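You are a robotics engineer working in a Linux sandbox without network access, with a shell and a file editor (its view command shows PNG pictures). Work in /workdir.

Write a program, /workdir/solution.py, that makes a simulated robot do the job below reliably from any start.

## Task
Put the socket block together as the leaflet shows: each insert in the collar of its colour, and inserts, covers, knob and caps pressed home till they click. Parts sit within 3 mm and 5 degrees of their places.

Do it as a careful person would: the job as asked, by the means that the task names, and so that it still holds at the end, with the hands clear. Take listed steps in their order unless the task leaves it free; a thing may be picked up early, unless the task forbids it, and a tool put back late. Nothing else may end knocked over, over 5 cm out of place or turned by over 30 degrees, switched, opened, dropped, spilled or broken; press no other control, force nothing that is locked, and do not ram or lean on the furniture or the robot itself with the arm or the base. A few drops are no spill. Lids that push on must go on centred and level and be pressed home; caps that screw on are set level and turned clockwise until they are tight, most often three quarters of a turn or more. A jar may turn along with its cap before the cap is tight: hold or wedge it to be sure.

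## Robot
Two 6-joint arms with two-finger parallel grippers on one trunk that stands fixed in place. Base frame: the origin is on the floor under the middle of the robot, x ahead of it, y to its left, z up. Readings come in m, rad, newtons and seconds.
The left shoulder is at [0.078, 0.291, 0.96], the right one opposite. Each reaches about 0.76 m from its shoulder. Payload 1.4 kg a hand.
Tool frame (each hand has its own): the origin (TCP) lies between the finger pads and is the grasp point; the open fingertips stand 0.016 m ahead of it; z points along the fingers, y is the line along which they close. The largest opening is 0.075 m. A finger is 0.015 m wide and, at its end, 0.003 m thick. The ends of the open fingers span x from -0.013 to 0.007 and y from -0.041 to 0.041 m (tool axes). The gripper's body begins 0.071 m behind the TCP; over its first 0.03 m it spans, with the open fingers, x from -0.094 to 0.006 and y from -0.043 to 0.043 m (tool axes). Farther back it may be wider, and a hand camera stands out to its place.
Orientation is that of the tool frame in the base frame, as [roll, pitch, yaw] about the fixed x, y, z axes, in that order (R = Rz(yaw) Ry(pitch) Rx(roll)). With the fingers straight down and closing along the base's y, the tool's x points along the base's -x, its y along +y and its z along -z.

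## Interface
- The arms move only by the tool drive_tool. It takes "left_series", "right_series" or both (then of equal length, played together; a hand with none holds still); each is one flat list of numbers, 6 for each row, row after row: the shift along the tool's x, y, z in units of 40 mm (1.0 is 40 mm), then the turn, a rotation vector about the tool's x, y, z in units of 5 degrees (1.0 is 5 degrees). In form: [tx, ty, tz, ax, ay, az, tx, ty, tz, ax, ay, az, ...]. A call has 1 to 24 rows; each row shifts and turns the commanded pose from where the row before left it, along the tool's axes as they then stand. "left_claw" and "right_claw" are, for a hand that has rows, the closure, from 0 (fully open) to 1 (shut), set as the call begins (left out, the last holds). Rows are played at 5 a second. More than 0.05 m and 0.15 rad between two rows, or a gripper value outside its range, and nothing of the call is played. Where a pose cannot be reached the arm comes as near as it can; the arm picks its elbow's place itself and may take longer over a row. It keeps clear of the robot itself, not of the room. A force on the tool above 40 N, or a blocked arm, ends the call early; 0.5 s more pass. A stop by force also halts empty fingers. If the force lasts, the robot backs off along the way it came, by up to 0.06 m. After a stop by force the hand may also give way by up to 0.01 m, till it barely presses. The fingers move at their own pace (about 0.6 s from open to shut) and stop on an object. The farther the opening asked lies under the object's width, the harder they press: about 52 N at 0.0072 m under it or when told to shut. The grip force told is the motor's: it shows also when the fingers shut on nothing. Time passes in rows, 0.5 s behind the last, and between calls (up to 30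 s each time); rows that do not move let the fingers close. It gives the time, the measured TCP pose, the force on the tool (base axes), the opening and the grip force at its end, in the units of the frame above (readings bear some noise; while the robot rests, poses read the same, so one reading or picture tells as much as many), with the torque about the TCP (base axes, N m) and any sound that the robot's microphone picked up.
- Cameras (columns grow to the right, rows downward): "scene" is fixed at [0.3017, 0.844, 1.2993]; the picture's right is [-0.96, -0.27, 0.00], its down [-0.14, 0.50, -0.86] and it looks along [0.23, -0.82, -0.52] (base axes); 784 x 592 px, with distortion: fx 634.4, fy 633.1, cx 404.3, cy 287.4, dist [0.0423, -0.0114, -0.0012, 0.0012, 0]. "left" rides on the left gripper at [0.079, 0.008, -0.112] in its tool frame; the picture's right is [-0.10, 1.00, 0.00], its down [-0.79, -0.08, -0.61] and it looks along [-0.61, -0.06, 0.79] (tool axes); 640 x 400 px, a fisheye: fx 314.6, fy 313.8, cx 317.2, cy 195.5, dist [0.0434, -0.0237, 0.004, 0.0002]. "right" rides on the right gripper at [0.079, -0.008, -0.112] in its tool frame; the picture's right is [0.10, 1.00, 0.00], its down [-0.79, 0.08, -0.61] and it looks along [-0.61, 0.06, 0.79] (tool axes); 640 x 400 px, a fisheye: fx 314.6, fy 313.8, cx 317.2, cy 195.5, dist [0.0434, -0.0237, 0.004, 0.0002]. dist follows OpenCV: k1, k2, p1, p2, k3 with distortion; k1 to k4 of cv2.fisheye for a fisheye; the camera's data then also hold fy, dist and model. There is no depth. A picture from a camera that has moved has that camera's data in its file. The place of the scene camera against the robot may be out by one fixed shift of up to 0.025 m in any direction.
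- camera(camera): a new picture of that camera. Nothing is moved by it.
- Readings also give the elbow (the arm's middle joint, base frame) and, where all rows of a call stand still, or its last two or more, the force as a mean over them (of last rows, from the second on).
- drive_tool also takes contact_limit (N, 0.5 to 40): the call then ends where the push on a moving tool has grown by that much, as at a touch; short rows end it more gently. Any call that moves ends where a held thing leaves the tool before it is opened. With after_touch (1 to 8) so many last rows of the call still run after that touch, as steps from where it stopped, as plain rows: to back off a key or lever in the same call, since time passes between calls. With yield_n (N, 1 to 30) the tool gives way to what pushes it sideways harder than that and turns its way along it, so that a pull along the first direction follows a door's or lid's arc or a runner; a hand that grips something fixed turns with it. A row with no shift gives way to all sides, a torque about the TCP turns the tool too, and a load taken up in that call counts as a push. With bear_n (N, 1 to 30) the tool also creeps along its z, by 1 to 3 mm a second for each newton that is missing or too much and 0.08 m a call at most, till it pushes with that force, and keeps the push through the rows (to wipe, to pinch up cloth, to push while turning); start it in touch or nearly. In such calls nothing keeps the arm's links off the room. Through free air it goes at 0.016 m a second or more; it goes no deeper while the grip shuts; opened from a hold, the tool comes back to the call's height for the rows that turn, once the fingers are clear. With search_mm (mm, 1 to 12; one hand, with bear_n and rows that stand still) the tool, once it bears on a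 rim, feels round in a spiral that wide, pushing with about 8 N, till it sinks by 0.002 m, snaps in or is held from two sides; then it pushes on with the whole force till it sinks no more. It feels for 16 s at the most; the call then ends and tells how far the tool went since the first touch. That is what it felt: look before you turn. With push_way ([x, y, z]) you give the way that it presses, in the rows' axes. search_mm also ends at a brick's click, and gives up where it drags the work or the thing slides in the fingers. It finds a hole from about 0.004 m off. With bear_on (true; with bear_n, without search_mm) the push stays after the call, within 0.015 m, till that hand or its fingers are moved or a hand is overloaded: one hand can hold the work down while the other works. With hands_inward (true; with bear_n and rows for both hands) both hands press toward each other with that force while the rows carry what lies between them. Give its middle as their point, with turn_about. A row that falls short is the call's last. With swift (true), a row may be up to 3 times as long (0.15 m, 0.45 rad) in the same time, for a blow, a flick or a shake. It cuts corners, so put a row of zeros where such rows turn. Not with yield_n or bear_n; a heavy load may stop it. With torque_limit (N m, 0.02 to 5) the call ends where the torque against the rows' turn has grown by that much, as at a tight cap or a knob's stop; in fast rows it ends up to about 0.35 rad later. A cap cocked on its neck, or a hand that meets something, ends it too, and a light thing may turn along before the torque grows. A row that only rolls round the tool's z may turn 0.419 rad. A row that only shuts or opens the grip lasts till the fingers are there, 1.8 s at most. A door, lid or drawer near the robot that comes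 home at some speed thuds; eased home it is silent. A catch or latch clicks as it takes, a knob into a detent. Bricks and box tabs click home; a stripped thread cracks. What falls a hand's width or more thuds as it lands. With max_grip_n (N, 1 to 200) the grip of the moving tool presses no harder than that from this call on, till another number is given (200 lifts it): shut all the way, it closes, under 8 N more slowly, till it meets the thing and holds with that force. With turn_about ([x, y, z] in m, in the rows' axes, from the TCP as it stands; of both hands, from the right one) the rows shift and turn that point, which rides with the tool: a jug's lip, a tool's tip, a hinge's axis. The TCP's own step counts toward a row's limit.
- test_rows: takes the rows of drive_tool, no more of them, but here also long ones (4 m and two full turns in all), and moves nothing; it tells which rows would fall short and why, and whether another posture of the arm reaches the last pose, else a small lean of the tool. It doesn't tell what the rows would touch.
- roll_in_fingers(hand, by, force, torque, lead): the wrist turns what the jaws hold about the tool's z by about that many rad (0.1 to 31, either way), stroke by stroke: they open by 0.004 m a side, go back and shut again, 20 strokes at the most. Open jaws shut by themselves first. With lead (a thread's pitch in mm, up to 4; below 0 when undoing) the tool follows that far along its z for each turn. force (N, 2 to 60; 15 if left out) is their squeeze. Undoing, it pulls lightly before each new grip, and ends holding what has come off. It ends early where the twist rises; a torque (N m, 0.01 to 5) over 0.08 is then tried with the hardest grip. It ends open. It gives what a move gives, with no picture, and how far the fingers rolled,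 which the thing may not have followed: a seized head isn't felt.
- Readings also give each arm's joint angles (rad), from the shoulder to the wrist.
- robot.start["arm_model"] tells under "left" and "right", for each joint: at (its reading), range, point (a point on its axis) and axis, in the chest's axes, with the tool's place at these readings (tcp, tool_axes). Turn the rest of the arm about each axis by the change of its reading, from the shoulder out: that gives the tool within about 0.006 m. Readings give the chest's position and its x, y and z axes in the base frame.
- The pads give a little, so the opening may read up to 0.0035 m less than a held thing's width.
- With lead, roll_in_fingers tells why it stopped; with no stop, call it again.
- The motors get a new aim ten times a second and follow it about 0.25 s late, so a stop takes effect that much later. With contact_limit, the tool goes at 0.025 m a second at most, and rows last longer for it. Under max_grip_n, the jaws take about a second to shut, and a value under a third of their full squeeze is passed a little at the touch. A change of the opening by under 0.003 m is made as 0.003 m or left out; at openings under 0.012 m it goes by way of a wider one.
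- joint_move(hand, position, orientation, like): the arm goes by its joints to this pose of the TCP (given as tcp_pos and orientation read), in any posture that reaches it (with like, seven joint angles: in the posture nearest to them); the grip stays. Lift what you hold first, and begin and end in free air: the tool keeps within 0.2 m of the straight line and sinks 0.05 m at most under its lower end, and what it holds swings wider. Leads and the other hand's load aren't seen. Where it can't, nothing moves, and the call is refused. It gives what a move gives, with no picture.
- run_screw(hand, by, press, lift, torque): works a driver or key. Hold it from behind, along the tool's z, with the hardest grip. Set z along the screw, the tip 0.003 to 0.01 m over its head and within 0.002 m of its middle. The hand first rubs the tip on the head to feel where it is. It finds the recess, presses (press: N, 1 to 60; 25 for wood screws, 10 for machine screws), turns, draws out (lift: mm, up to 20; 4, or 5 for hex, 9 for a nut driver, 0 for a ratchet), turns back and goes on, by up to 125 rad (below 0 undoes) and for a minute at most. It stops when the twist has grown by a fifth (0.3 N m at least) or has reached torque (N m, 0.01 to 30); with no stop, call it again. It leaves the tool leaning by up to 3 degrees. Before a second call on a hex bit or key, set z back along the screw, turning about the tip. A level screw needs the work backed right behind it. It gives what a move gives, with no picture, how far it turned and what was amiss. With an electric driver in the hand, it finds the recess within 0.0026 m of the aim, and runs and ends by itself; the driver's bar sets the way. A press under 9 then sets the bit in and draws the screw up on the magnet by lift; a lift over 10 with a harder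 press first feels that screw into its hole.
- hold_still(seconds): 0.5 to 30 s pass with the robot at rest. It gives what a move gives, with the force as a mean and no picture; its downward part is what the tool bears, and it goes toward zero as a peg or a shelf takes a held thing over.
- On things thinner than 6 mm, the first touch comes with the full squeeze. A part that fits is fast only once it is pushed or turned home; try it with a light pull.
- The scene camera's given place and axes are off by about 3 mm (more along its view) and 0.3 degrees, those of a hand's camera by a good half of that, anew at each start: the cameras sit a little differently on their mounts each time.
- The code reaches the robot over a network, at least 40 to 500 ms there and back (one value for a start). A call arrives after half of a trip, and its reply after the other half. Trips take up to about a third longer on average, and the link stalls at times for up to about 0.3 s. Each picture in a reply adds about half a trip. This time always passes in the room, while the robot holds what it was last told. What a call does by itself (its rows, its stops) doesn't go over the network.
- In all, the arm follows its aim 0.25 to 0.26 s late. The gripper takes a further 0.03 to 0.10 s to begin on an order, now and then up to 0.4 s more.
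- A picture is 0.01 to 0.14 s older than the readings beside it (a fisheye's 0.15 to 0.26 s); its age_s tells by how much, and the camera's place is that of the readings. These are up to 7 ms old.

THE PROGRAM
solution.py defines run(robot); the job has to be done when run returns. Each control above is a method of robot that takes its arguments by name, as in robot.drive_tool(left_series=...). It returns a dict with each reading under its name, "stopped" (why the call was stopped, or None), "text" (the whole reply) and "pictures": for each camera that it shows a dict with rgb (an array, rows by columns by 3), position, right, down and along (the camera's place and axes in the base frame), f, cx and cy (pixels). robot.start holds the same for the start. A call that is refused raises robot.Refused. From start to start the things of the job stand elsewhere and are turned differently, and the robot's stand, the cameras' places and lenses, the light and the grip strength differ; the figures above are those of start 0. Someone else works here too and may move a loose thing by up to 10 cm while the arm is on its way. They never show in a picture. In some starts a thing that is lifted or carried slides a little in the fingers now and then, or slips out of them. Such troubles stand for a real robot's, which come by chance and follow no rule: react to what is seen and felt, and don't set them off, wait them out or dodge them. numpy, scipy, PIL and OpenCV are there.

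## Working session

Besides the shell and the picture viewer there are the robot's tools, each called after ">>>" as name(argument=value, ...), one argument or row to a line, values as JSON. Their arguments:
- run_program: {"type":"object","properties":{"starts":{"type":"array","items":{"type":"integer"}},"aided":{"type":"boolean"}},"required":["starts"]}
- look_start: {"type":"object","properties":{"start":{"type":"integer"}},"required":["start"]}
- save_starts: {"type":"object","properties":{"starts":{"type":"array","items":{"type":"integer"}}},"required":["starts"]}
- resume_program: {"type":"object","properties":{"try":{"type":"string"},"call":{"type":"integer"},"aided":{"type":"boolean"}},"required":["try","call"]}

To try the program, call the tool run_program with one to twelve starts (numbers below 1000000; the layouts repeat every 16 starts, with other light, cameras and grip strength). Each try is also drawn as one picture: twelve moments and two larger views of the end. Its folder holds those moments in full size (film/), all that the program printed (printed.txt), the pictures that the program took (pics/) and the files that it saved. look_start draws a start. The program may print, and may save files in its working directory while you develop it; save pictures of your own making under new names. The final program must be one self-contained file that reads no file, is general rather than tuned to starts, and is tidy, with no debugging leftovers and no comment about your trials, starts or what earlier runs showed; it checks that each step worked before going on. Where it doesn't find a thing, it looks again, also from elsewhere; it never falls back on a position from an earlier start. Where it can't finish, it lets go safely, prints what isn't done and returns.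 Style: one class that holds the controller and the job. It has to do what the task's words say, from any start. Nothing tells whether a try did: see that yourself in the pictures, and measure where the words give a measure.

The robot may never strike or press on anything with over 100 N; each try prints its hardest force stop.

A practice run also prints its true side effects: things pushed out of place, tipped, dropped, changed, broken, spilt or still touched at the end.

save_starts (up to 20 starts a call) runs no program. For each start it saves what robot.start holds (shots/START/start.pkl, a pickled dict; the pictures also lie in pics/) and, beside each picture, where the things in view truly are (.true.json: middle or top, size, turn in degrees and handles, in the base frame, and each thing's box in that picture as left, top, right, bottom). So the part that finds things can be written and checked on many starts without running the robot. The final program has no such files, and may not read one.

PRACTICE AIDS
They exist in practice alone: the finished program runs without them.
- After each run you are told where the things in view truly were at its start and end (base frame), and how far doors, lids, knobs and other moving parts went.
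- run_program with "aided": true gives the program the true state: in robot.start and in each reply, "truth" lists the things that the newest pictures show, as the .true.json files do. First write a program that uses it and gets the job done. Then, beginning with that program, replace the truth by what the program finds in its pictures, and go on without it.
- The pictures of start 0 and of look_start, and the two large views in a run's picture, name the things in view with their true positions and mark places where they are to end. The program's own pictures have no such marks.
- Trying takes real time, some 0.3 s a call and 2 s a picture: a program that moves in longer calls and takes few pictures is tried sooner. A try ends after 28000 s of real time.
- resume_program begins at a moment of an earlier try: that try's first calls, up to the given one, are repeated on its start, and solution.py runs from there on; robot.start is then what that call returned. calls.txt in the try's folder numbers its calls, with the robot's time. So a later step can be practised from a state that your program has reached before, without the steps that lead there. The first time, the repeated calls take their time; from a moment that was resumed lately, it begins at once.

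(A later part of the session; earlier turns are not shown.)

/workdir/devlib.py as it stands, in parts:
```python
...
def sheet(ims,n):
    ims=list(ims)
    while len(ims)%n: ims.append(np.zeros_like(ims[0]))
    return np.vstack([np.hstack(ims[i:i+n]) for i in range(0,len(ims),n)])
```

```bash
cd /workdir && cat src/p2_view.py src/p4_arm.py
```

```text
# ---------------------------------------------------------------- matching shapes in a hand camera's picture

def ray_hits(solids, points, eye, grow=0.0):
    """Whether a solid lies between each point and the eye, and whether one lies behind the point."""
    before = np.zeros(points.shape[:-1], bool)
    behind = before.copy()
    for planes in solids:
        here = points @ planes[:, :3].T + planes[:, 3] - grow
        slope = eye @ planes[:, :3].T + planes[:, 3] - grow - here
        cut = -here / np.where(np.abs(slope) < 1e-9, 1e-9, slope)
        enter = np.where(slope <= -1e-9, cut, -np.inf).max(-1)
        leave = np.where(slope > -1e-9, cut, np.inf).min(-1)
        before |= np.maximum(enter, 0) < np.minimum(leave, 1)
        behind |= enter < np.minimum(leave, 0)
    return before, behind


def placed(solids, p, grow=0.0):
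    """Convex solids carried into the outer frame by pose p."""
    return [(planes - [0, 0, 0, grow]) @ inv(p) for planes in solids]


def camera_pose(picture):
    axes = np.array([picture[k] for k in ("right", "down", "along")], float).T
    return pose(picture["position"], Rotation.from_matrix(axes).as_matrix())


def make_view(picture, camera, screens):
    """A picture, the pose of its camera, and the solids (the hand) that stand in its way."""
    raw = picture["rgb"].astype(np.float32)
    fine = cv2.GaussianBlur(raw, (0, 0), 0.8)
    return Record(rgb=picture["rgb"], fine=fine, soft=cv2.GaussianBlur(raw, (0, 0), 1.5), screens=screens,
                  eye=camera[:3, 3], axes=camera[:3, :3], dist=np.array(picture["dist"], float),
                  focal=np.array([picture["f"], picture["fy"]]), centre=np.array([picture["cx"], picture["cy"]]),
                  grain=max(0.5, 2.2 * float(np.median(np.abs(np.diff(fine[:150], axis=1))))))


def bent(view, angle):
    k, square = view.dist, angle * angle
    return angle * (1 + square * (k[0] + square * (k[1] + square * (k[2] + square * k[3]))))


def pixels(view, points):
    local = (points - view.eye) @ view.axes
    off = np.hypot(local[..., 0], local[..., 1]) + 1e-12
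    angle = np.minimum(np.arctan2(off, local[..., 2]), 1.5)
    return local[..., :2] * (bent(view, angle) / off)[..., None] * view.focal + view.centre


def in_picture(view, where, margin=4):
    size = np.array(view.rgb.shape[1::-1])
    return ((where > margin) & (where < size - margin)).all(-1) & (np.linalg.norm(where - view.centre, axis=-1) < 345)


def sample(image, where):
    flat = where.reshape(-1, 2).astype(np.float32)
    grid = np.resize(flat, (len(flat) // 512 + 1, 512, 2))
    values = cv2.remap(image, grid, None, cv2.INTER_LINEAR, borderMode=cv2.BORDER_REPLICATE)
    return values.reshape(grid.shape[0] * 512, -1)[:len(flat)].reshape(*where.shape[:-1], -1)


def turned(poses, h, vectors):
    return np.einsum("nij,nj->ni", poses[h, :3, :3], vectors)


def eye_in(view, poses):
    return np.einsum("hji,hj->hi", poses[:, :3, :3], view.eye - poses[:, :3, 3])


def showing_edges(view, shape, poses, screens=()):
    """The edge samples that show at each pose: pose index, sample index, and whether the paint ends there."""
    eye = eye_in(view, poses)
    sight = unit(eye[:, None] - shape.at)
    one, two = np.sum(sight * shape.face1, -1), np.sum(sight * shape.face2, -1)
    border = (one > 0) != (two > 0)
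    shows = border | shape.sharp & (np.minimum(one, two) > 0.1) | shape.flat & (one > 0.12)
    h, i = np.nonzero(shows & (np.abs(np.sum(sight * shape.along, -1)) < 0.97))
    hidden, backed = ray_hits(shape.solids, shape.at[i], eye[h], -0.25 * MM)
    points = turned(poses, h, shape.at[i]) + poses[h, :3, 3]
    hidden |= ray_hits(view.screens + list(screens), points, view.eye)[0]
    keep = ~hidden & in_picture(view, pixels(view, points))
    painted = shape.flat[i] | border[h, i] & (~backed | (shape.paint[i] != shape.paint[0]))
    return h[keep], i[keep], painted[keep]


def match_edges(view, shape, poses, h, i, painted, reach):
    """Seeks each sample's edge up to `reach` pixels to its sides: how far off it is, and how sure."""
    points = turned(poses, h, shape.at[i]) + poses[h, :3, 3]
    along = turned(poses, h, shape.along[i])
    across = unit(np.cross(points - view.eye, along))
    across *= np.where(np.sum(across * turned(poses, h, shape.outward[i]), 1) < 0, -1, 1)[:, None]
    here = pixels(view, points)
    way = (pixels(view, points + 0.1 * MM * across) - here) / (0.1 * MM)
    lag = 2 if reach > 4 else 4
    steps = np.arange(-reach - 1, reach + 1.01, 2 / lag)
    line = here[:, None] + steps[:, None] * unit(way)[:, None]
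    if reach > 4:
        colour = sample(view.soft, line)
    else:
        side = unit(pixels(view, points + 0.1 * MM * along) - here)[:, None]
        colour = sum(sample(view.fine, line + k * side) for k in (-2, 0, 2)) / 3
    fall = colour[:, :-lag] - colour[:, lag:]
    agree = np.einsum("nsc,nc->ns", fall, TONES[shape.paint[i]] * painted[:, None])
    size = np.sqrt(np.einsum("nsc,nsc->ns", fall, fall))
    size = np.maximum(size + 1.5 * np.minimum(agree, 0), 0) + np.maximum(agree, 0)
    size /= 2 * view.grain + 0.04 * colour.mean((1, 2))[:, None]
    steps = steps[lag // 2 + 1:-lag // 2 - 1]
    left, mid, right = size[:, :-2], size[:, 1:-1], size[:, 2:]
    sure = np.where((mid >= left) & (mid > right), mid * mid / (mid * mid + 2.0), 0)
    sure *= (mid / (size.max(1, keepdims=True) + 1e-6)) ** 0.35
    best = np.arange(len(h)), np.argmax(sure * np.exp(-0.5 * (steps / (0.6 * reach)) ** 2), 1)
    between = (right[best] - left[best]) / (2 * mid[best] - left[best] - right[best] + 1e-6)
    return Record(points=points, across=across, scale=np.linalg.norm(way, axis=1), sure=sure[best],
                  off=steps[best[1]] + np.clip(between, -1, 1) / lag)


def ties(shift, turn):
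    """Weights that hold a fit to its first guess, from how far (m, rad; per axis) that may be out."""
    return np.diag(1 / np.r_[np.ones(3) * shift, np.ones(3) * turn] ** 2)


def fit(view, shape, poses, reaches=(8, 6, 4, 3, 2, 2), tie=ties(10 * MM, 15 * DEG), screens=()):
    """Moves each pose till the shape's edges lie on those of the picture."""
    poses = np.array(poses, float).reshape(-1, 4, 4)
    first = poses.copy()
    for reach in reaches:
        h, i, painted = showing_edges(view, shape, poses, screens)
        if not len(h):
            break
        found = match_edges(view, shape, poses, h, i, painted, reach)
        pivots = carry(poses, shape.middle[None])[:, 0]
        rows = np.c_[found.across, np.cross(found.points - pivots[h], found.across)] * found.scale[:, None]
        drift = np.c_[pivots - carry(first, shape.middle[None])[:, 0],
                      Rotation.from_matrix(poses[:, :3, :3] @ np.swapaxes(first[:, :3, :3], 1, 2)).as_rotvec()]
        member = csr_matrix((np.ones(len(h)), (h, np.arange(len(h)))), shape=(len(poses), len(h)))
        step, spread = np.zeros((len(poses), 6)), 0.25 * reach
        for width in (3, 1.5, 1):
            rest = (found.off - np.sum(rows * step[h], 1)) / (width * spread)
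            weighted = rows * (found.sure / (1 + rest ** 2) ** 2 / (2 * spread) ** 2)[:, None]
            normal = (member @ (weighted[:, :, None] * rows[:, None]).reshape(-1, 36)).reshape(-1, 6, 6) + tie
            step = np.linalg.solve(normal, (member @ (weighted * found.off[:, None]) - drift @ tie)[..., None])[..., 0]
        poses[:, :3, :3] = Rotation.from_rotvec(step[:, 3:]).as_matrix() @ poses[:, :3, :3]
        poses[:, :3, 3] = pivots + step[:, :3] - poses[:, :3, :3] @ shape.middle
    return poses


def support(view, shape, poses, screens=(), tight=1.0):
    """For each pose, the share of its showing edges that the picture bears out, and how many show."""
    poses = np.array(poses, float).reshape(-1, 4, 4)
    h, i, painted = showing_edges(view, shape, poses, screens)
    if not len(h):
        return np.zeros(len(poses)), np.zeros(len(poses))
    found = match_edges(view, shape, poses, h, i, painted, 3)
    weight = np.where(painted, 1.0, 0.5)
    total = np.bincount(h, weight, len(poses))
    borne = np.bincount(h, weight * found.sure * np.exp(-0.5 * (found.off / tight) ** 2), len(poses))
    return borne / (total + 2), total


# ---------------------------------------------------------------- the arm and the hand

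SHOULDER_OUT, UPPER_ARM, FOREARM, WRIST = 0.02, 0.264, np.array([0.245, 0, 0.06]), 0.074
TCP_FROM_WRIST = np.array([0.044, 0, 0.1663])
JOINT_LOW = np.array([-2.5, -1.53, 0.26, -1.53, -1.53, -2.05])
JOINT_HIGH = np.array([2.5, 2.05, 3.05, 1.53, 1.53, 2.05])
STIFFNESS = np.array([80.0, 80, 80, 10, 10, 10])  # N m per rad that a joint's command leads it by
STRETCH = UPPER_ARM + np.linalg.norm(FOREARM)
FULL_OPENING = 0.075
# Sections of a finger in mm: z, x of its flared edge, thickness. Its straight edge is at x = 7.
FINGER = np.array([[16, -8, 3], [8, -11, 3.5], [0, -14, 5], [-12, -19, 7.5], [-25, -26, 10], [-37, -36, 14],
                   [-48, -49, 17], [-58, -67, 21], [-68, -94, 24]], float)
CAMERA_AT = np.array([0.079, 0, -0.112])


def about(axis, angles):
    return Rotation.from_rotvec(np.multiply.outer(angles, axis)).as_matrix()


def chain(root, q):
    """For joint angles q (one set or many): the tool's pose, and each joint's point and axis."""
    q = np.asarray(q, float)
    base = about(EZ, q[..., 0])
    upper = base @ about(EY, q[..., 1])
    fore = upper @ about(EY, q[..., 2] - np.pi / 2)
    link = fore @ about(EY, q[..., 3])
    hand = link @ about(EZ, q[..., 4]) @ rot(EY * np.pi / 2) @ about(EZ, q[..., 5])
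    shoulder = root + SHOULDER_OUT * base[..., 0]
    elbow = shoulder + UPPER_ARM * upper[..., 2]
    cuff = elbow + fore @ FOREARM
    wrist = cuff + WRIST * link[..., 0]
    tool = np.broadcast_to(np.eye(4), q.shape[:-1] + (4, 4)).copy()
    tool[..., :3, :3], tool[..., :3, 3] = hand, wrist + hand @ TCP_FROM_WRIST
    points = np.stack([root + 0 * wrist, shoulder, elbow, cuff, wrist, wrist], -2)
    return tool, points, np.stack([base[..., 2]] + [base[..., 1]] * 3 + [link[..., 2], hand[..., 2]], -2)


def jacobian(root, q, point):
    _, points, axes = chain(root, q)
    return np.vstack([np.cross(axes, point - points).T, axes.T])


def solve_joints(root, tool):
    """Joint angles for tool poses (as near as the arm gets), and the room left to its limits in metres."""
    hand = tool[..., :3, :3]
    wrist = tool[..., :3, 3] - hand @ TCP_FROM_WRIST - root
    q = np.zeros(tool.shape[:-2] + (6,))
    q[..., 0] = np.arctan2(wrist[..., 1], wrist[..., 0])
    local = np.swapaxes(about(EZ, q[..., 0]), -1, -2) @ hand
    pitch = np.arctan2(-local[..., 2, 2], local[..., 0, 2])
    q[..., 4] = np.arcsin(np.clip(local[..., 1, 2], -1, 1))
    q[..., 5] = np.arctan2(local[..., 1, 0], local[..., 1, 1])
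    out = np.hypot(wrist[..., 0], wrist[..., 1]) - SHOULDER_OUT - WRIST * np.cos(pitch)
    up = wrist[..., 2] + WRIST * np.sin(pitch)
    span, fore = np.hypot(out, up), np.linalg.norm(FOREARM)
    bend = np.arccos(np.clip((span ** 2 - UPPER_ARM ** 2 - fore ** 2) / (2 * UPPER_ARM * fore), -1, 1))
    q[..., 1] = np.arctan2(out, up) - np.arctan2(fore * np.sin(bend), UPPER_ARM + fore * np.cos(bend))
    q[..., 2] = bend + np.arctan2(FOREARM[2], FOREARM[0])
    q[..., 3] = pitch - q[..., 1] - q[..., 2] + np.pi / 2
    limits = np.minimum(q - JOINT_LOW, JOINT_HIGH - q)[..., [0, 1, 3, 4, 5]].min(-1)
    return np.clip(q, JOINT_LOW, JOINT_HIGH), np.minimum(STRETCH - span, 0.15 * limits)


def finger_points(opening, rows=slice(None)):
    """Points on the skin of the two fingers, in the tool's frame."""
    fingers = []
    for side in (-1, 1):
        fingers.append(np.array([[x, side * (opening / 2 / MM + y), z] for z, flare, thick in FINGER[rows]
                                 for x in np.linspace(7, flare, 3 if z > -30 else 5) for y in (0, thick)]) * MM)
    return fingers


def hand_points(opening):
    """Points on the whole hand: fingers, body, motor and the camera on its stalk."""
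    body = [[x, y, z] for x in (-96, -68, -40, -13, 14) for y in (-48, -24, 0, 24, 48) for z in (-70, -95)]
    motor = [[-44 + 34 * np.cos(a), 34 * np.sin(a), z] for a in np.arange(8) * np.pi / 4 for z in (-125, -160)]
    camera = [[86 + x, y, -121 + z] for x, z in ((19, 0), (-19, 0), (0, 19), (0, -19), (13, 13)) for y in (-22, 0, 22)]
    stalk = [[x, y, -117] for x in (15, 35, 55) for y in (-10, 10)]
    return np.vstack(finger_points(opening) + [np.array(body + motor + camera + stalk) * MM])


def hand_screens(opening):
    """Convex solids, in the tool's frame, that cover the hand where its camera sees it."""
    solids = [hull_planes(f) for rows in (slice(0, 5), slice(4, 9)) for f in finger_points(opening + 2 * MM, rows)]
    return placed(solids + [hull_planes(oblong(110, 110, -66, -41), oblong(110, 110, -130, -41))], np.eye(4), 1.2 * MM)


def hand_turn(heading, lean):
    """The tool's axes with the fingers down, leant forward by `lean` and facing `heading` (degrees)."""
    return rot(EZ * heading * DEG) @ rot(-EY * lean * DEG) @ np.diag([-1.0, 1, -1])


# ---------------------------------------------------------------- keeping clear

TABLE_TOP, BOARD_THICK = 0.74, 0.012
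TRAVEL_FLOOR = TABLE_TOP + 0.085


def crate(p, middle, half):
    """An obstacle: a box with these half sizes round `middle` in the frame of pose p."""
    return inv(p @ pose(middle)), np.asarray(half, float)


def clearance(points, crates, floor=TABLE_TOP):
    """The least distance from each set of points (last but one axis) to the floor and the obstacles."""
    least = points[..., 2].min(-1) - floor
    low, high = points.reshape(-1, 3).min(0), points.reshape(-1, 3).max(0)
    for frame, half in crates:
        middle = inv(frame)[:3, 3]
        if np.linalg.norm(np.clip(middle, low, high) - middle) < np.linalg.norm(half) + 0.03:
            out = np.abs(points @ frame[:3, :3].T + frame[:3, 3]) - half
            least = np.minimum(least, (np.linalg.norm(np.maximum(out, 0), axis=-1) + np.minimum(out.max(-1), 0)).min(-1))
    return least


def own_body(side):
    """The slab that the arms stand on, its mast, and the other arm where it waits."""
    return [crate(np.eye(4), (0.05, 0, 0.84), (0.135, 0.44, 0.045)), crate(np.eye(4), (0, 0, 1.2), (0.08, 0.06, 0.4)),
            crate(np.eye(4), (0.2, -0.47 * side, 1.1), (0.22, 0.17, 0.17)),
            crate(np.eye(4), (0.06, 0.3 * side, 0.95), (0.075, 0.06, 0.1))]
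```

```bash
cd /workdir && cat src/p6_job.py src/dev_base.py src/dev_collect.py tools_truth.py
```

```text
# ---------------------------------------------------------------- the controller and the job

class SocketBlockJob:
    """Finds the parts with the hand cameras and fits them one by one, steering by sight against the box."""

    def __init__(self, robot):
        self.robot = robot
        self.arms = []
        for name, side in zip(HANDS, (1, -1)):
            points = np.array(robot.start["arm_model"][name]["point"]) + robot.start["chest position"]
            self.arms.append(Record(name=name, side=side, root=np.r_[points[0, :2], points[1, 2]], offset=np.zeros(6),
                                    drag=np.array([0.2, 0.7, 0.5, 0.5, 0.25, 0.3]) * DEG, load=np.zeros((0, 3))))
        self.note(robot.start)
        for arm in self.arms:
            arm.sent, arm.parked = arm.read.copy(), False
        self.box = None

    # ------------------------------------------------------------ moving

    def note(self, reply):
        """Takes over the readings of a reply."""
        self.reply = reply
        for arm in self.arms:
            turn = Rotation.from_euler("xyz", reply[arm.name + "_orientation"]).as_matrix()
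            arm.read_tool = pose(reply[arm.name + "_tcp_pos"], turn)
            arm.read = solve_joints(arm.root, arm.read_tool)[0]
            arm.q = arm.read + arm.offset
            arm.tool = chain(arm.root, arm.q)[0]
            arm.opening = reply[arm.name + "_grip_width"]
            arm.force = np.array(reply[arm.name + "_contact_force"])

    def play(self, arm, path, opening=None, pace=1.0, rest=0, free=True, **options):
        """Commands the joints along a path. Tells whether it was played to its end."""
        joints = [arm.sent]
        for q in path:
            start, goal = joints[-1], q - arm.offset
            for count in itertools.count(max(1, int(np.abs(goal - start).max() / (0.14 * pace)))):
                steps = np.linspace(start, goal, count + 1)
                tools = chain(arm.root, steps)[0]
                if (np.array([gap(a, b) for a, b in zip(tools, tools[1:])]) < pace * np.array([0.045, 0.14])).all():
                    break
            joints += list(steps[1:])
        joints += joints[-1:] * rest
        tools = chain(arm.root, np.array(joints))[0]
        rows = [np.r_[step[:3, 3] / 0.04, rotvec(step) / (5 * DEG)] for step in map(np.matmul, map(inv, tools), tools[1:])]
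        if opening is not None:
            options[arm.name + "_claw"] = float(np.clip(1 - opening / FULL_OPENING, 0, 1))
        self.heard = ""
        for first in range(0, len(rows), 24):
            series = {arm.name + "_series": np.ravel(rows[first:first + 24]).tolist()}
            self.note(self.robot.drive_tool(**series, **options))
            self.heard += self.reply["text"]
            arm.sent = joints[min(first + 24, len(rows))]
            if self.reply["stopped"] or "out of reach" in self.reply["text"]:
                arm.sent = arm.read.copy()
                return False
        if free:
            arm.sent = arm.read + np.clip(arm.sent - arm.read, -2.5 * DEG, 2.5 * DEG)
        return True

    def outline(self, arm, opening=None):
        """Points on the hand and on what it holds, in the tool's frame."""
        return np.vstack([hand_points(max(arm.opening, opening or 0)), arm.load])

    def route(self, arm, goal, opening=None):
        """Joint waypoints to the goal: up clear of the parts, across, and down."""
        points = self.outline(arm, opening)
        crates = own_body(arm.side) + ([crate(self.box, (0, 0, 0.05), (0.16, 0.055, 0.05))] if self.box is not None else [])
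        ends = chain(arm.root, np.array([arm.q, goal]))[0]
        if gap(*ends)[0] < 0.025 and gap(*ends)[1] < 12 * DEG:
            return [goal]
        home = solve_joints(arm.root, pose((0.38, 0.24 * arm.side, 0.95), hand_turn(0, 10)))[0]
        best = None
        for extra, via in itertools.product((0, 0.02, 0.04, 0.07, 0.11), ([], [home])):
            lifts = np.maximum(TRAVEL_FLOOR + 0.003 + extra - carry(ends, points)[..., 2].min(-1), 0)
            up, down = (solve_joints(arm.root, np.array([moved(end, EZ * lift * k) for k in (0.5, 1)]))[0]
                        for end, lift in zip(ends, lifts))
            cross = [up[1]] + via + [down[1]]
            steps = np.vstack([np.linspace(a, b, 14) for a, b in zip(cross, cross[1:])])
            room = clearance(carry(chain(arm.root, steps)[0], points), crates, TRAVEL_FLOOR).min()
            cost = extra + 0.09 * len(via) - 20 * min(room, 0)
            if best is None or cost < best[0]:
                best = cost, (list(up) if lifts[0] else []) + via + (list(down[::-1]) if lifts[1] else []) + [goal]
        return best[1]

    def park(self, arm):
        if not arm.parked:
            goal = solve_joints(arm.root, pose((0.27, 0.45 * arm.side, 0.97), hand_turn(25 * arm.side, 5)))[0]
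            arm.parked = self.play(arm, self.route(arm, goal))

    def travel(self, arm, tool, opening=None):
        """Takes the tool to a pose in free air, with the other arm out of the way."""
        for other in self.arms:
            if other is not arm:
                self.park(other)
        arm.parked = False
        return self.play(arm, self.route(arm, solve_joints(arm.root, tool)[0], opening), opening)

    def look(self, arm):
        picture = self.robot.camera(camera=arm.name)["pictures"][arm.name]
        camera = arm.tool @ inv(arm.read_tool) @ camera_pose(picture)
        return make_view(picture, camera, placed(hand_screens(arm.opening), arm.tool))


import pickle
np.set_printoptions(precision=1, suppress=True, linewidth=200, floatmode='fixed')
LOG = open('dev.log', 'w')
def log(*a): print(*a, file=LOG, flush=True)
class Spy:
    """Wraps the robot: keeps every picture with the readings and truth beside it."""
    def __init__(s, robot):
        s.r = robot; s.start = robot.start; s.Refused = robot.Refused; s.last = robot.start; s.shots = []; s.tag = ''; s.n = 0; s.truth = {}
        s.keep(robot.start)
    def keep(s, r):
        for t in r.get('truth', []):
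            s.truth[t['name'] + (str(t['centre']) if 'cap' in t['name'] else '')] = t
    def drive_tool(s, **k):
        s.n += 1; r = s.last = s.r.drive_tool(**k)
        extra = [l for l in r['text'].split('\n') if not l.startswith(('left_', 'right_', 't:', 'chest', 'left joints', 'right joints'))]
        if extra or r['stopped']: log('   call', s.n, 't', r['t'], r['stopped'], extra)
        return r
    def camera(s, camera):
        s.n += 1; r = s.r.camera(camera=camera); s.keep(r); p = dict(r['pictures'][camera]); s.now = r.get('truth')
        p['rgb'] = cv2.imencode('.png', p['rgb'])[1]
        s.shots.append(dict(n=s.n, tag=s.tag, hand=camera, pic=p, read={k: v for k, v in s.last.items() if k.startswith(camera + '_') or k == 't'}, truth=r.get('truth')))
        return r
    def __getattr__(s, k):
        s.n += 1
        return getattr(s.r, k)
    def save(s):
        pickle.dump(({k: v for k, v in s.start.items() if k != 'pictures'}, s.shots), open('shots.pkl', 'wb'))
SURVEY=[(0.33,0.38,10,-8),(0.52,0.32,-10,12),(0.49,0.08,-15,20),(0.42,0.14,-75,0),(0.33,0.10,-20,-8)]
def run(robot):
    r=Spy(robot); J=SocketBlockJob(r); rng=np.random.default_rng(int(robot.start['left_tcp_pos'][0]*1e4))
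    tb=r.truth['wall box']; J.box=pose(np.array(tb['centre'])-[0,0,0.025],rot(EZ*tb['yaw']*DEG))
    done=set()
    for arm in J.arms:
        for x,y,hd,ln in SURVEY:
            r.tag='survey'; J.travel(arm,pose((x,y*arm.side,0.93),hand_turn(hd*arm.side,ln))); J.look(arm)
        things={k:t for k,t in r.truth.items() if any(w in k for w in('insert','cover','knob','cap'))}
        crates=own_body(arm.side)+[crate(J.box,(0,0,.025),(.16,.052,.035))]+[crate(pose(t['centre'],rot(EZ*t['yaw']*DEG)),(0,0,0),np.array(t['size'])/2+.004) for t in things.values()]
        def ok(T,m=0.014): return solve_joints(arm.root,T)[1]>0.012 and clearance(carry(T,hand_points(.075)),crates,0.752)>m
        for k,t in things.items():
            if k in done or (arm.side>0 and t['centre'][1]<0): continue
            for i in range(400):
                T=pose(t['centre'],hand_turn(rng.uniform(-130,130),rng.uniform(-40,45))); T=moved(T,EZ*(t['size'][2]/2+0.04)+rng.normal(0,.004,3))
                if ok(T): r.tag=k; J.travel(arm,T); J.look(arm); done.add(k); break
        for sx in (0.071*rng.integers(-1,2),-0.129*arm.side):
            for ln in range(int(rng.integers(10,35)),55,3):
                T=pose(carry(J.box,np.array([[sx,0,0.095]]))[0],hand_turn(tb['yaw']+90,ln))
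                if ok(T,0.005): r.tag='box'; J.travel(arm,T); J.look(arm); break
    r.save()
import json,glob
def truth(s):
    out={}
    for c in ('scene','left','right'):
        for t in json.load(open(f'shots/{s}/pics/000_{c}.true.json'))['things']:
            key=(t['name'],tuple(t['centre']))
            out[key]=t
    return list(out.values())
```

View /workdir/start0/pics/000_scene.png

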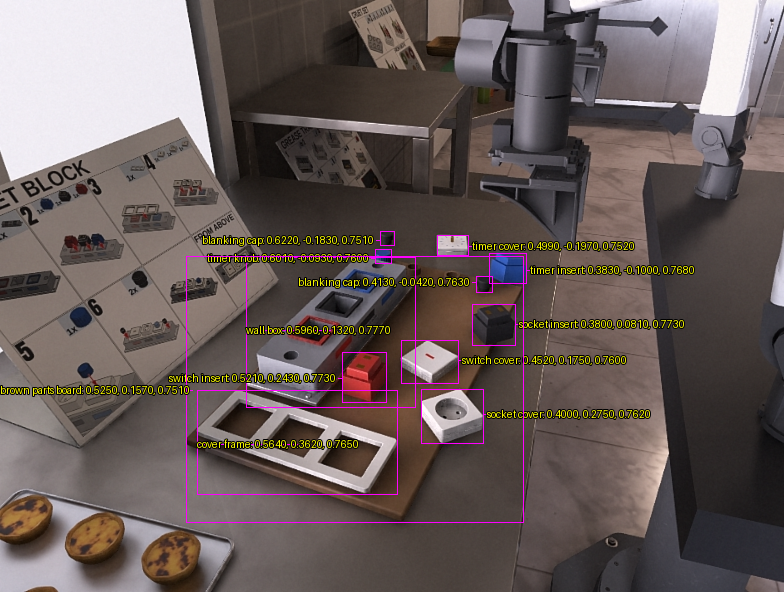

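```bash
cd /workdir && cat devlib.py && ls runs/007_start3 runs/007_start3/pics | head -80 && python3 -c "
import pickle
st,sh=pickle.load(open('runs/007_start3/shots.pkl','rb'))
print(st.keys())
for s in sh: print(s['n'],s['tag'],s['hand'],[t['name'] for t in s['truth']])
print(sh[0]['read']); print(sh[0]['truth'][0]); print({k:v for k,v in sh[0]['pic'].items() if k!='rgb'})
"
```

```text
import numpy as np, cv2, pickle, time
from scipy.spatial.transform import Rotation as Rot
def rpy2R(o): return Rot.from_euler('xyz', o).as_matrix()
def Rz(a): return Rot.from_rotvec([0,0,a]).as_matrix()
def Ry(a): return Rot.from_rotvec([0,a,0]).as_matrix()
def Rx(a): return Rot.from_rotvec([a,0,0]).as_matrix()
LOG=open('dev.log','a')
DOWN=np.diag([-1.,1,-1])
def toolR(yaw,tilt,roll=0): return Rz(np.radians(yaw))@Ry(-np.radians(tilt))@DOWN@Rz(np.radians(roll))
class Dev:
    def __init__(s,robot):
        s.r=robot; s.last=robot.start; s.log=[]
        s.cmd={h:(np.array(s.last[h+'_tcp_pos']),rpy2R(s.last[h+'_orientation'])) for h in('left','right')}
    def meas(s,h): return np.array(s.last[h+'_tcp_pos']),rpy2R(s.last[h+'_orientation'])
    def go(s,h,p,R,step=0.03,astep=0.12,still=1,**kw):
        p0,R0=s.cmd[h]; p=np.array(p,float)
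        rv=Rot.from_matrix(R0.T@R).as_rotvec()
        n=max(1,int(np.ceil(max(np.linalg.norm(p-p0)/step,np.linalg.norm(rv)/astep))))
        rows=[];Rc=R0
        for i in range(n):
            rows.append(np.r_[Rc.T@(p-p0)/n/0.04,np.degrees(rv/n)/5]); Rc=Rc@Rot.from_rotvec(rv/n).as_matrix()
        rows+=[np.zeros(6)]*still
        for i in range(0,len(rows),24):
            s.last=s.r.drive_tool(**{h+'_series':[float(x) for x in np.ravel(rows[i:i+24])]},**kw)
        s.cmd[h]=(p,R)
        pm,Rm=s.meas(h)
        print(file=LOG,*(h,'t',s.last['t'],'err mm',np.round(1000*(pm-p),1),'deg',np.round(np.degrees(Rot.from_matrix(Rm@R.T).as_rotvec()),1),'F',s.last[h+'_contact_force'],s.last['stopped'],list(s.last['pictures'])),flush=True)
        return s.last
    def pic(s,c,tag=''):
        r=s.r.camera(camera=c); s.log.append((tag,c,r)); return r
    def save(s,name='log.pkl'): pickle.dump((s.r.start,s.log),open(name,'wb'))
class Kin:
    J=[0,1,3,4,5,6]
    def __init__(s,start,h):
        m=start['arm_model'][h]; c=np.array(start['chest position'])
        s.at=np.array(m['at'])[s.J]; s.rng=np.array(m['range'])[s.J]
        s.pt=np.array(m['point'])[s.J]+c; s.ax=np.array(m['axis'])[s.J]; s.ax/=np.linalg.norm(s.ax,axis=1)[:,None]
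        s.tcp=np.array(m['tcp'])+c; s.R=Rot.from_matrix(np.array(m['tool_axes']).T).as_matrix()
    def fk(s,q,jac=False):
        R=np.eye(3);t=np.zeros(3);P=[];A=[]
        for p,a,d in zip(s.pt,s.ax,q-s.at):
            P.append(R@p+t);A.append(R@a)
            r=cv2.Rodrigues(a*d)[0]; t=t+R@(p-r@p); R=R@r
        p=R@s.tcp+t
        if jac:
            A=np.array(A); return p,R@s.R,np.vstack([np.cross(A,p-np.array(P)).T,A.T])
        return p,R@s.R
    def ik(s,p,R,q=None):
        q=s.at.copy() if q is None else q.copy()
        for i in range(60):
            p0,R0,J=s.fk(q,True)
            e=np.r_[p-p0,0.2*cv2.Rodrigues(R@R0.T)[0].ravel()]; J[3:]*=0.2
            if np.linalg.norm(e)<1e-4: break
            dq=J.T@np.linalg.solve(J@J.T+1e-4*np.eye(6),e)
            dq*=min(1,0.4/np.abs(dq).max())
            q=np.clip(q+dq,s.rng[:,0],s.rng[:,1])
        return q,np.linalg.norm(e)
def lookpose(target,yaw,tilt,dist=0.19,up=12):
    """TCP pose so that the target is seen `up` degrees above the optical axis at dist."""
    R=toolR(yaw,tilt); a=np.radians(37.7-up)
    return np.array(target)-R@(np.array([0.079,0,-0.112])+dist*np.array([-np.sin(a),0,np.cos(a)])),R
def proj(pic,P):
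    Rc=np.array([pic['right'],pic['down'],pic['along']]); X=(np.atleast_2d(P)-pic['position'])@Rc.T
    r=np.hypot(X[:,0],X[:,1])+1e-12; th=np.arctan2(r,X[:,2]); k=pic['dist']
    td=th*(1+k[0]*th**2+k[1]*th**4+k[2]*th**6+k[3]*th**8)
    return np.c_[pic['f']*td*X[:,0]/r+pic['cx'],pic['fy']*td*X[:,1]/r+pic['cy']]
def sheet(ims,n):
    ims=list(ims)
    while len(ims)%n: ims.append(np.zeros_like(ims[0]))
    return np.vstack([np.hstack(ims[i:i+n]) for i in range(0,len(ims),n)])
runs/007_start3:
calls.txt
dev.log
film
film.png
pics
printed.txt
shots.pkl
solution.py

runs/007_start3/pics:
000_left.json
000_left.png
000_right.json
000_right.png
000_scene.json
000_scene.png
003_left.json
003_left.png
006_left.json
006_left.png
009_left.json
009_left.png
011_left.json
011_left.png
014_left.json
014_left.png
016_left.json
016_left.png
019_left.json
019_left.png
021_left.json
021_left.png
024_left.json
024_left.png
027_left.json
027_left.png
031_right.json
031_right.png
033_right.json
033_right.png
036_right.json
036_right.png
038_right.json
038_right.png
041_right.json
041_right.png
043_right.json
043_right.png
046_right.json
046_right.png
049_right.json
049_right.png
053_right.json
053_right.png
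056_right.json
056_right.png
060_right.json
060_right.png
063_right.json
063_right.png
065_right.json
065_right.png
dict_keys(['stopped', 'text', 't', 'left_tcp_pos', 'left_orientation', 'left_contact_force', 'left_ft_torque', 'left_grip_width', 'left_grip_force', 'left_joint angles', 'left_elbow', 'right_tcp_pos', 'right_orientation', 'right_contact_force', 'right_ft_torque', 'right_grip_width', 'right_grip_force', 'right_joint angles', 'right_elbow', 'chest position', 'chest axes', 'truth', 'arm_model'])
3 survey left ['wall box', 'cover frame', 'switch insert', 'socket insert', 'timer insert', 'switch cover', 'socket cover', 'timer cover', 'timer knob', 'blanking cap', 'blanking cap', 'tart', 'tart', 'pizza box left front ear', 'tart', 'baking tray']
5 survey left ['wall box', 'cover frame', 'switch insert', 'socket insert', 'timer insert', 'switch cover', 'socket cover', 'timer cover', 'timer knob', 'blanking cap', 'blanking cap', 'tart', 'tart', 'tart', 'baking tray', 'tart']
7 survey left ['wall box', 'cover frame', 'switch insert', 'socket insert', 'timer insert', 'switch cover', 'socket cover', 'timer cover', 'timer knob', 'blanking cap', 'blanking cap', 'brown parts board', 'tart', 'tart', 'tart', 'socket block leaflet']
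9 survey left ['wall box', 'cover frame', 'switch insert', 'socket insert', 'timer insert', 'switch cover', 'socket cover', 'timer cover', 'timer knob', 'blanking cap', 'blanking cap', 'brown parts board', 'tart', 'tart', 'tart', 'baking tray']
11 survey left ['wall box', 'cover frame', 'switch insert', 'socket insert', 'timer insert', 'switch cover', 'socket cover', 'timer cover', 'timer knob', 'blanking cap', 'blanking cap', 'brown parts board', 'tart']
13 cover frame left ['wall box', 'cover frame', 'switch insert', 'socket insert', 'timer insert', 'switch cover', 'socket cover', 'timer cover', 'timer knob', 'blanking cap', 'blanking cap', 'tart', 'brown parts board', 'tart', 'tart', 'baking tray']
15 switch insert left ['wall box', 'cover frame', 'switch insert', 'socket insert', 'timer insert', 'switch cover', 'socket cover', 'timer cover', 'timer knob', 'blanking cap', 'blanking cap', 'brown parts board', 'tart', 'tart', 'tart', 'baking tray']
17 switch cover left ['wall box', 'cover frame', 'switch insert', 'socket insert', 'timer insert', 'switch cover', 'socket cover', 'timer cover', 'timer knob', 'blanking cap', 'blanking cap', 'brown parts board', 'tart']
19 socket cover left ['wall box', 'cover frame', 'switch insert', 'socket insert', 'timer insert', 'switch cover', 'socket cover', 'timer cover', 'timer knob', 'blanking cap', 'blanking cap', 'brown parts board', 'tart', 'tart', 'tart']
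21 box left ['wall box', 'cover frame', 'switch insert', 'socket insert', 'timer insert', 'switch cover', 'socket cover', 'timer cover', 'timer knob', 'blanking cap', 'blanking cap', 'brown parts board', 'tart', 'tart', 'socket block leaflet', 'tart']
24 survey right ['wall box', 'cover frame', 'switch insert', 'socket insert', 'timer insert', 'switch cover', 'socket cover', 'timer cover', 'timer knob', 'blanking cap', 'blanking cap', 'tart', 'tart', 'pizza box left front ear']
26 survey right ['wall box', 'cover frame', 'switch insert', 'socket insert', 'timer insert', 'switch cover', 'socket cover', 'timer cover', 'timer knob', 'blanking cap', 'blanking cap', 'tart', 'tart', 'brown parts board', 'pizza box left front ear']
28 survey right ['wall box', 'cover frame', 'switch insert', 'socket insert', 'timer insert', 'switch cover', 'socket cover', 'timer cover', 'timer knob', 'blanking cap', 'blanking cap', 'brown parts board', 'tart', 'socket block leaflet', 'tart', 'pizza box left front ear']
30 survey right ['wall box', 'cover frame', 'switch insert', 'socket insert', 'timer insert', 'switch cover', 'socket cover', 'timer cover', 'timer knob', 'blanking cap', 'blanking cap', 'brown parts board', 'tart', 'tart', 'pizza box left front ear']
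32 survey right ['wall box', 'cover frame', 'switch insert', 'socket insert', 'timer insert', 'switch cover', 'socket cover', 'timer cover', 'timer knob', 'blanking cap', 'blanking cap', 'brown parts board', 'tart', 'tart', 'pizza box left front ear']
34 socket insert right ['wall box', 'cover frame', 'switch insert', 'socket insert', 'timer insert', 'switch cover', 'socket cover', 'timer cover', 'timer knob', 'blanking cap', 'blanking cap', 'brown parts board', 'tart', 'tart', 'pizza box left front ear']
36 timer insert right ['wall box', 'cover frame', 'switch insert', 'socket insert', 'timer insert', 'switch cover', 'socket cover', 'timer cover', 'timer knob', 'blanking cap', 'blanking cap', 'brown parts board', 'tart', 'tart', 'pizza box left front ear']
38 timer cover right ['wall box', 'cover frame', 'switch insert', 'socket insert', 'timer insert', 'switch cover', 'socket cover', 'timer cover', 'timer knob', 'blanking cap', 'blanking cap', 'brown parts board', 'tart', 'tart', 'pizza box left front ear', 'socket block leaflet']
41 timer knob right ['wall box', 'cover frame', 'switch insert', 'socket insert', 'timer insert', 'switch cover', 'socket cover', 'timer cover', 'timer knob', 'blanking cap', 'blanking cap', 'brown parts board', 'tart', 'tart', 'pizza box left front ear']
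43 blanking cap[0.466, -0.111, 0.763] right ['wall box', 'cover frame', 'switch insert', 'socket insert', 'timer insert', 'switch cover', 'socket cover', 'timer cover', 'timer knob', 'blanking cap', 'blanking cap', 'brown parts board', 'tart', 'tart', 'socket block leaflet', 'pizza box left front ear']
46 blanking cap[0.487, -0.03, 0.763] right ['wall box', 'cover frame', 'switch insert', 'socket insert', 'timer insert', 'switch cover', 'socket cover', 'timer cover', 'timer knob', 'blanking cap', 'blanking cap', 'brown parts board', 'socket block leaflet', 'tart', 'tart', 'pizza box left front ear']
48 box right ['wall box', 'cover frame', 'switch insert', 'socket insert', 'timer insert', 'switch cover', 'socket cover', 'timer cover', 'timer knob', 'blanking cap', 'blanking cap', 'brown parts board', 'socket block leaflet', 'tart', 'tart', 'tart']
50 box right ['wall box', 'cover frame', 'switch insert', 'socket insert', 'timer insert', 'switch cover', 'socket cover', 'timer cover', 'timer knob', 'blanking cap', 'blanking cap', 'socket block leaflet', 'brown parts board', 'tart', 'tart', 'pizza box left front ear']
{'t': 4.7, 'left_tcp_pos': [0.3298, 0.3792, 0.9328], 'left_orientation': [3.136, -0.129, -2.963], 'left_contact_force': [1.4, 0.3, 0.3], 'left_ft_torque': [0.03, 0.06, 0.02], 'left_grip_width': 0.0749, 'left_grip_force': 0.1, 'left_joint angles': [-0.262, 0.337, 0.0, 1.649, 1.285, 1.588, -0.084], 'left_elbow': [0.163, 0.328, 1.2089]}
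{'name': 'wall box', 'centre': [0.642, -0.029, 0.777], 'size': [0.32, 0.104, 0.051], 'yaw': -78.0, 'tilt': 6, 'foot_top_z': [0.744, 0.811]}
{'position': array([0.2647, 0.375 , 1.055 ]), 'right': array([-0.0805,  0.9967, -0.0061]), 'down': array([0.8605, 0.0726, 0.5042]), 'along': array([ 0.503 ,  0.0354, -0.8636]), 'f': 314.6, 'cx': 317.2, 'cy': 195.5, 'fy': 313.8, 'dist': array([ 0.0434, -0.0237,  0.004 ,  0.0002]), 'model': 'fisheye', 'age_s': 0.212}
```

```bash
cd /workdir && cat > vs.py <<'E'
import pickle,sys,cv2,numpy as np
from devlib import sheet
st,sh=pickle.load(open(sys.argv[1]+'/shots.pkl','rb'))
idx=[int(a) for a in sys.argv[2].split(',')]
ims=[]
for i in idx:
    im=cv2.imdecode(sh[i]['pic']['rgb'],1)[:,:,::-1].copy()
    cv2.putText(im,f"{i} {sh[i]['tag']} {sh[i]['hand']}",(5,390),0,0.5,(0,255,255),1); ims.append(im)
cv2.imwrite('v/s.png',sheet(ims,int(sys.argv[3]) if len(sys.argv)>3 else 2))
E
python3 vs.py runs/007_start3 0,1,2,3,4,10,11,12,13 3
```

```text
(no output)
```

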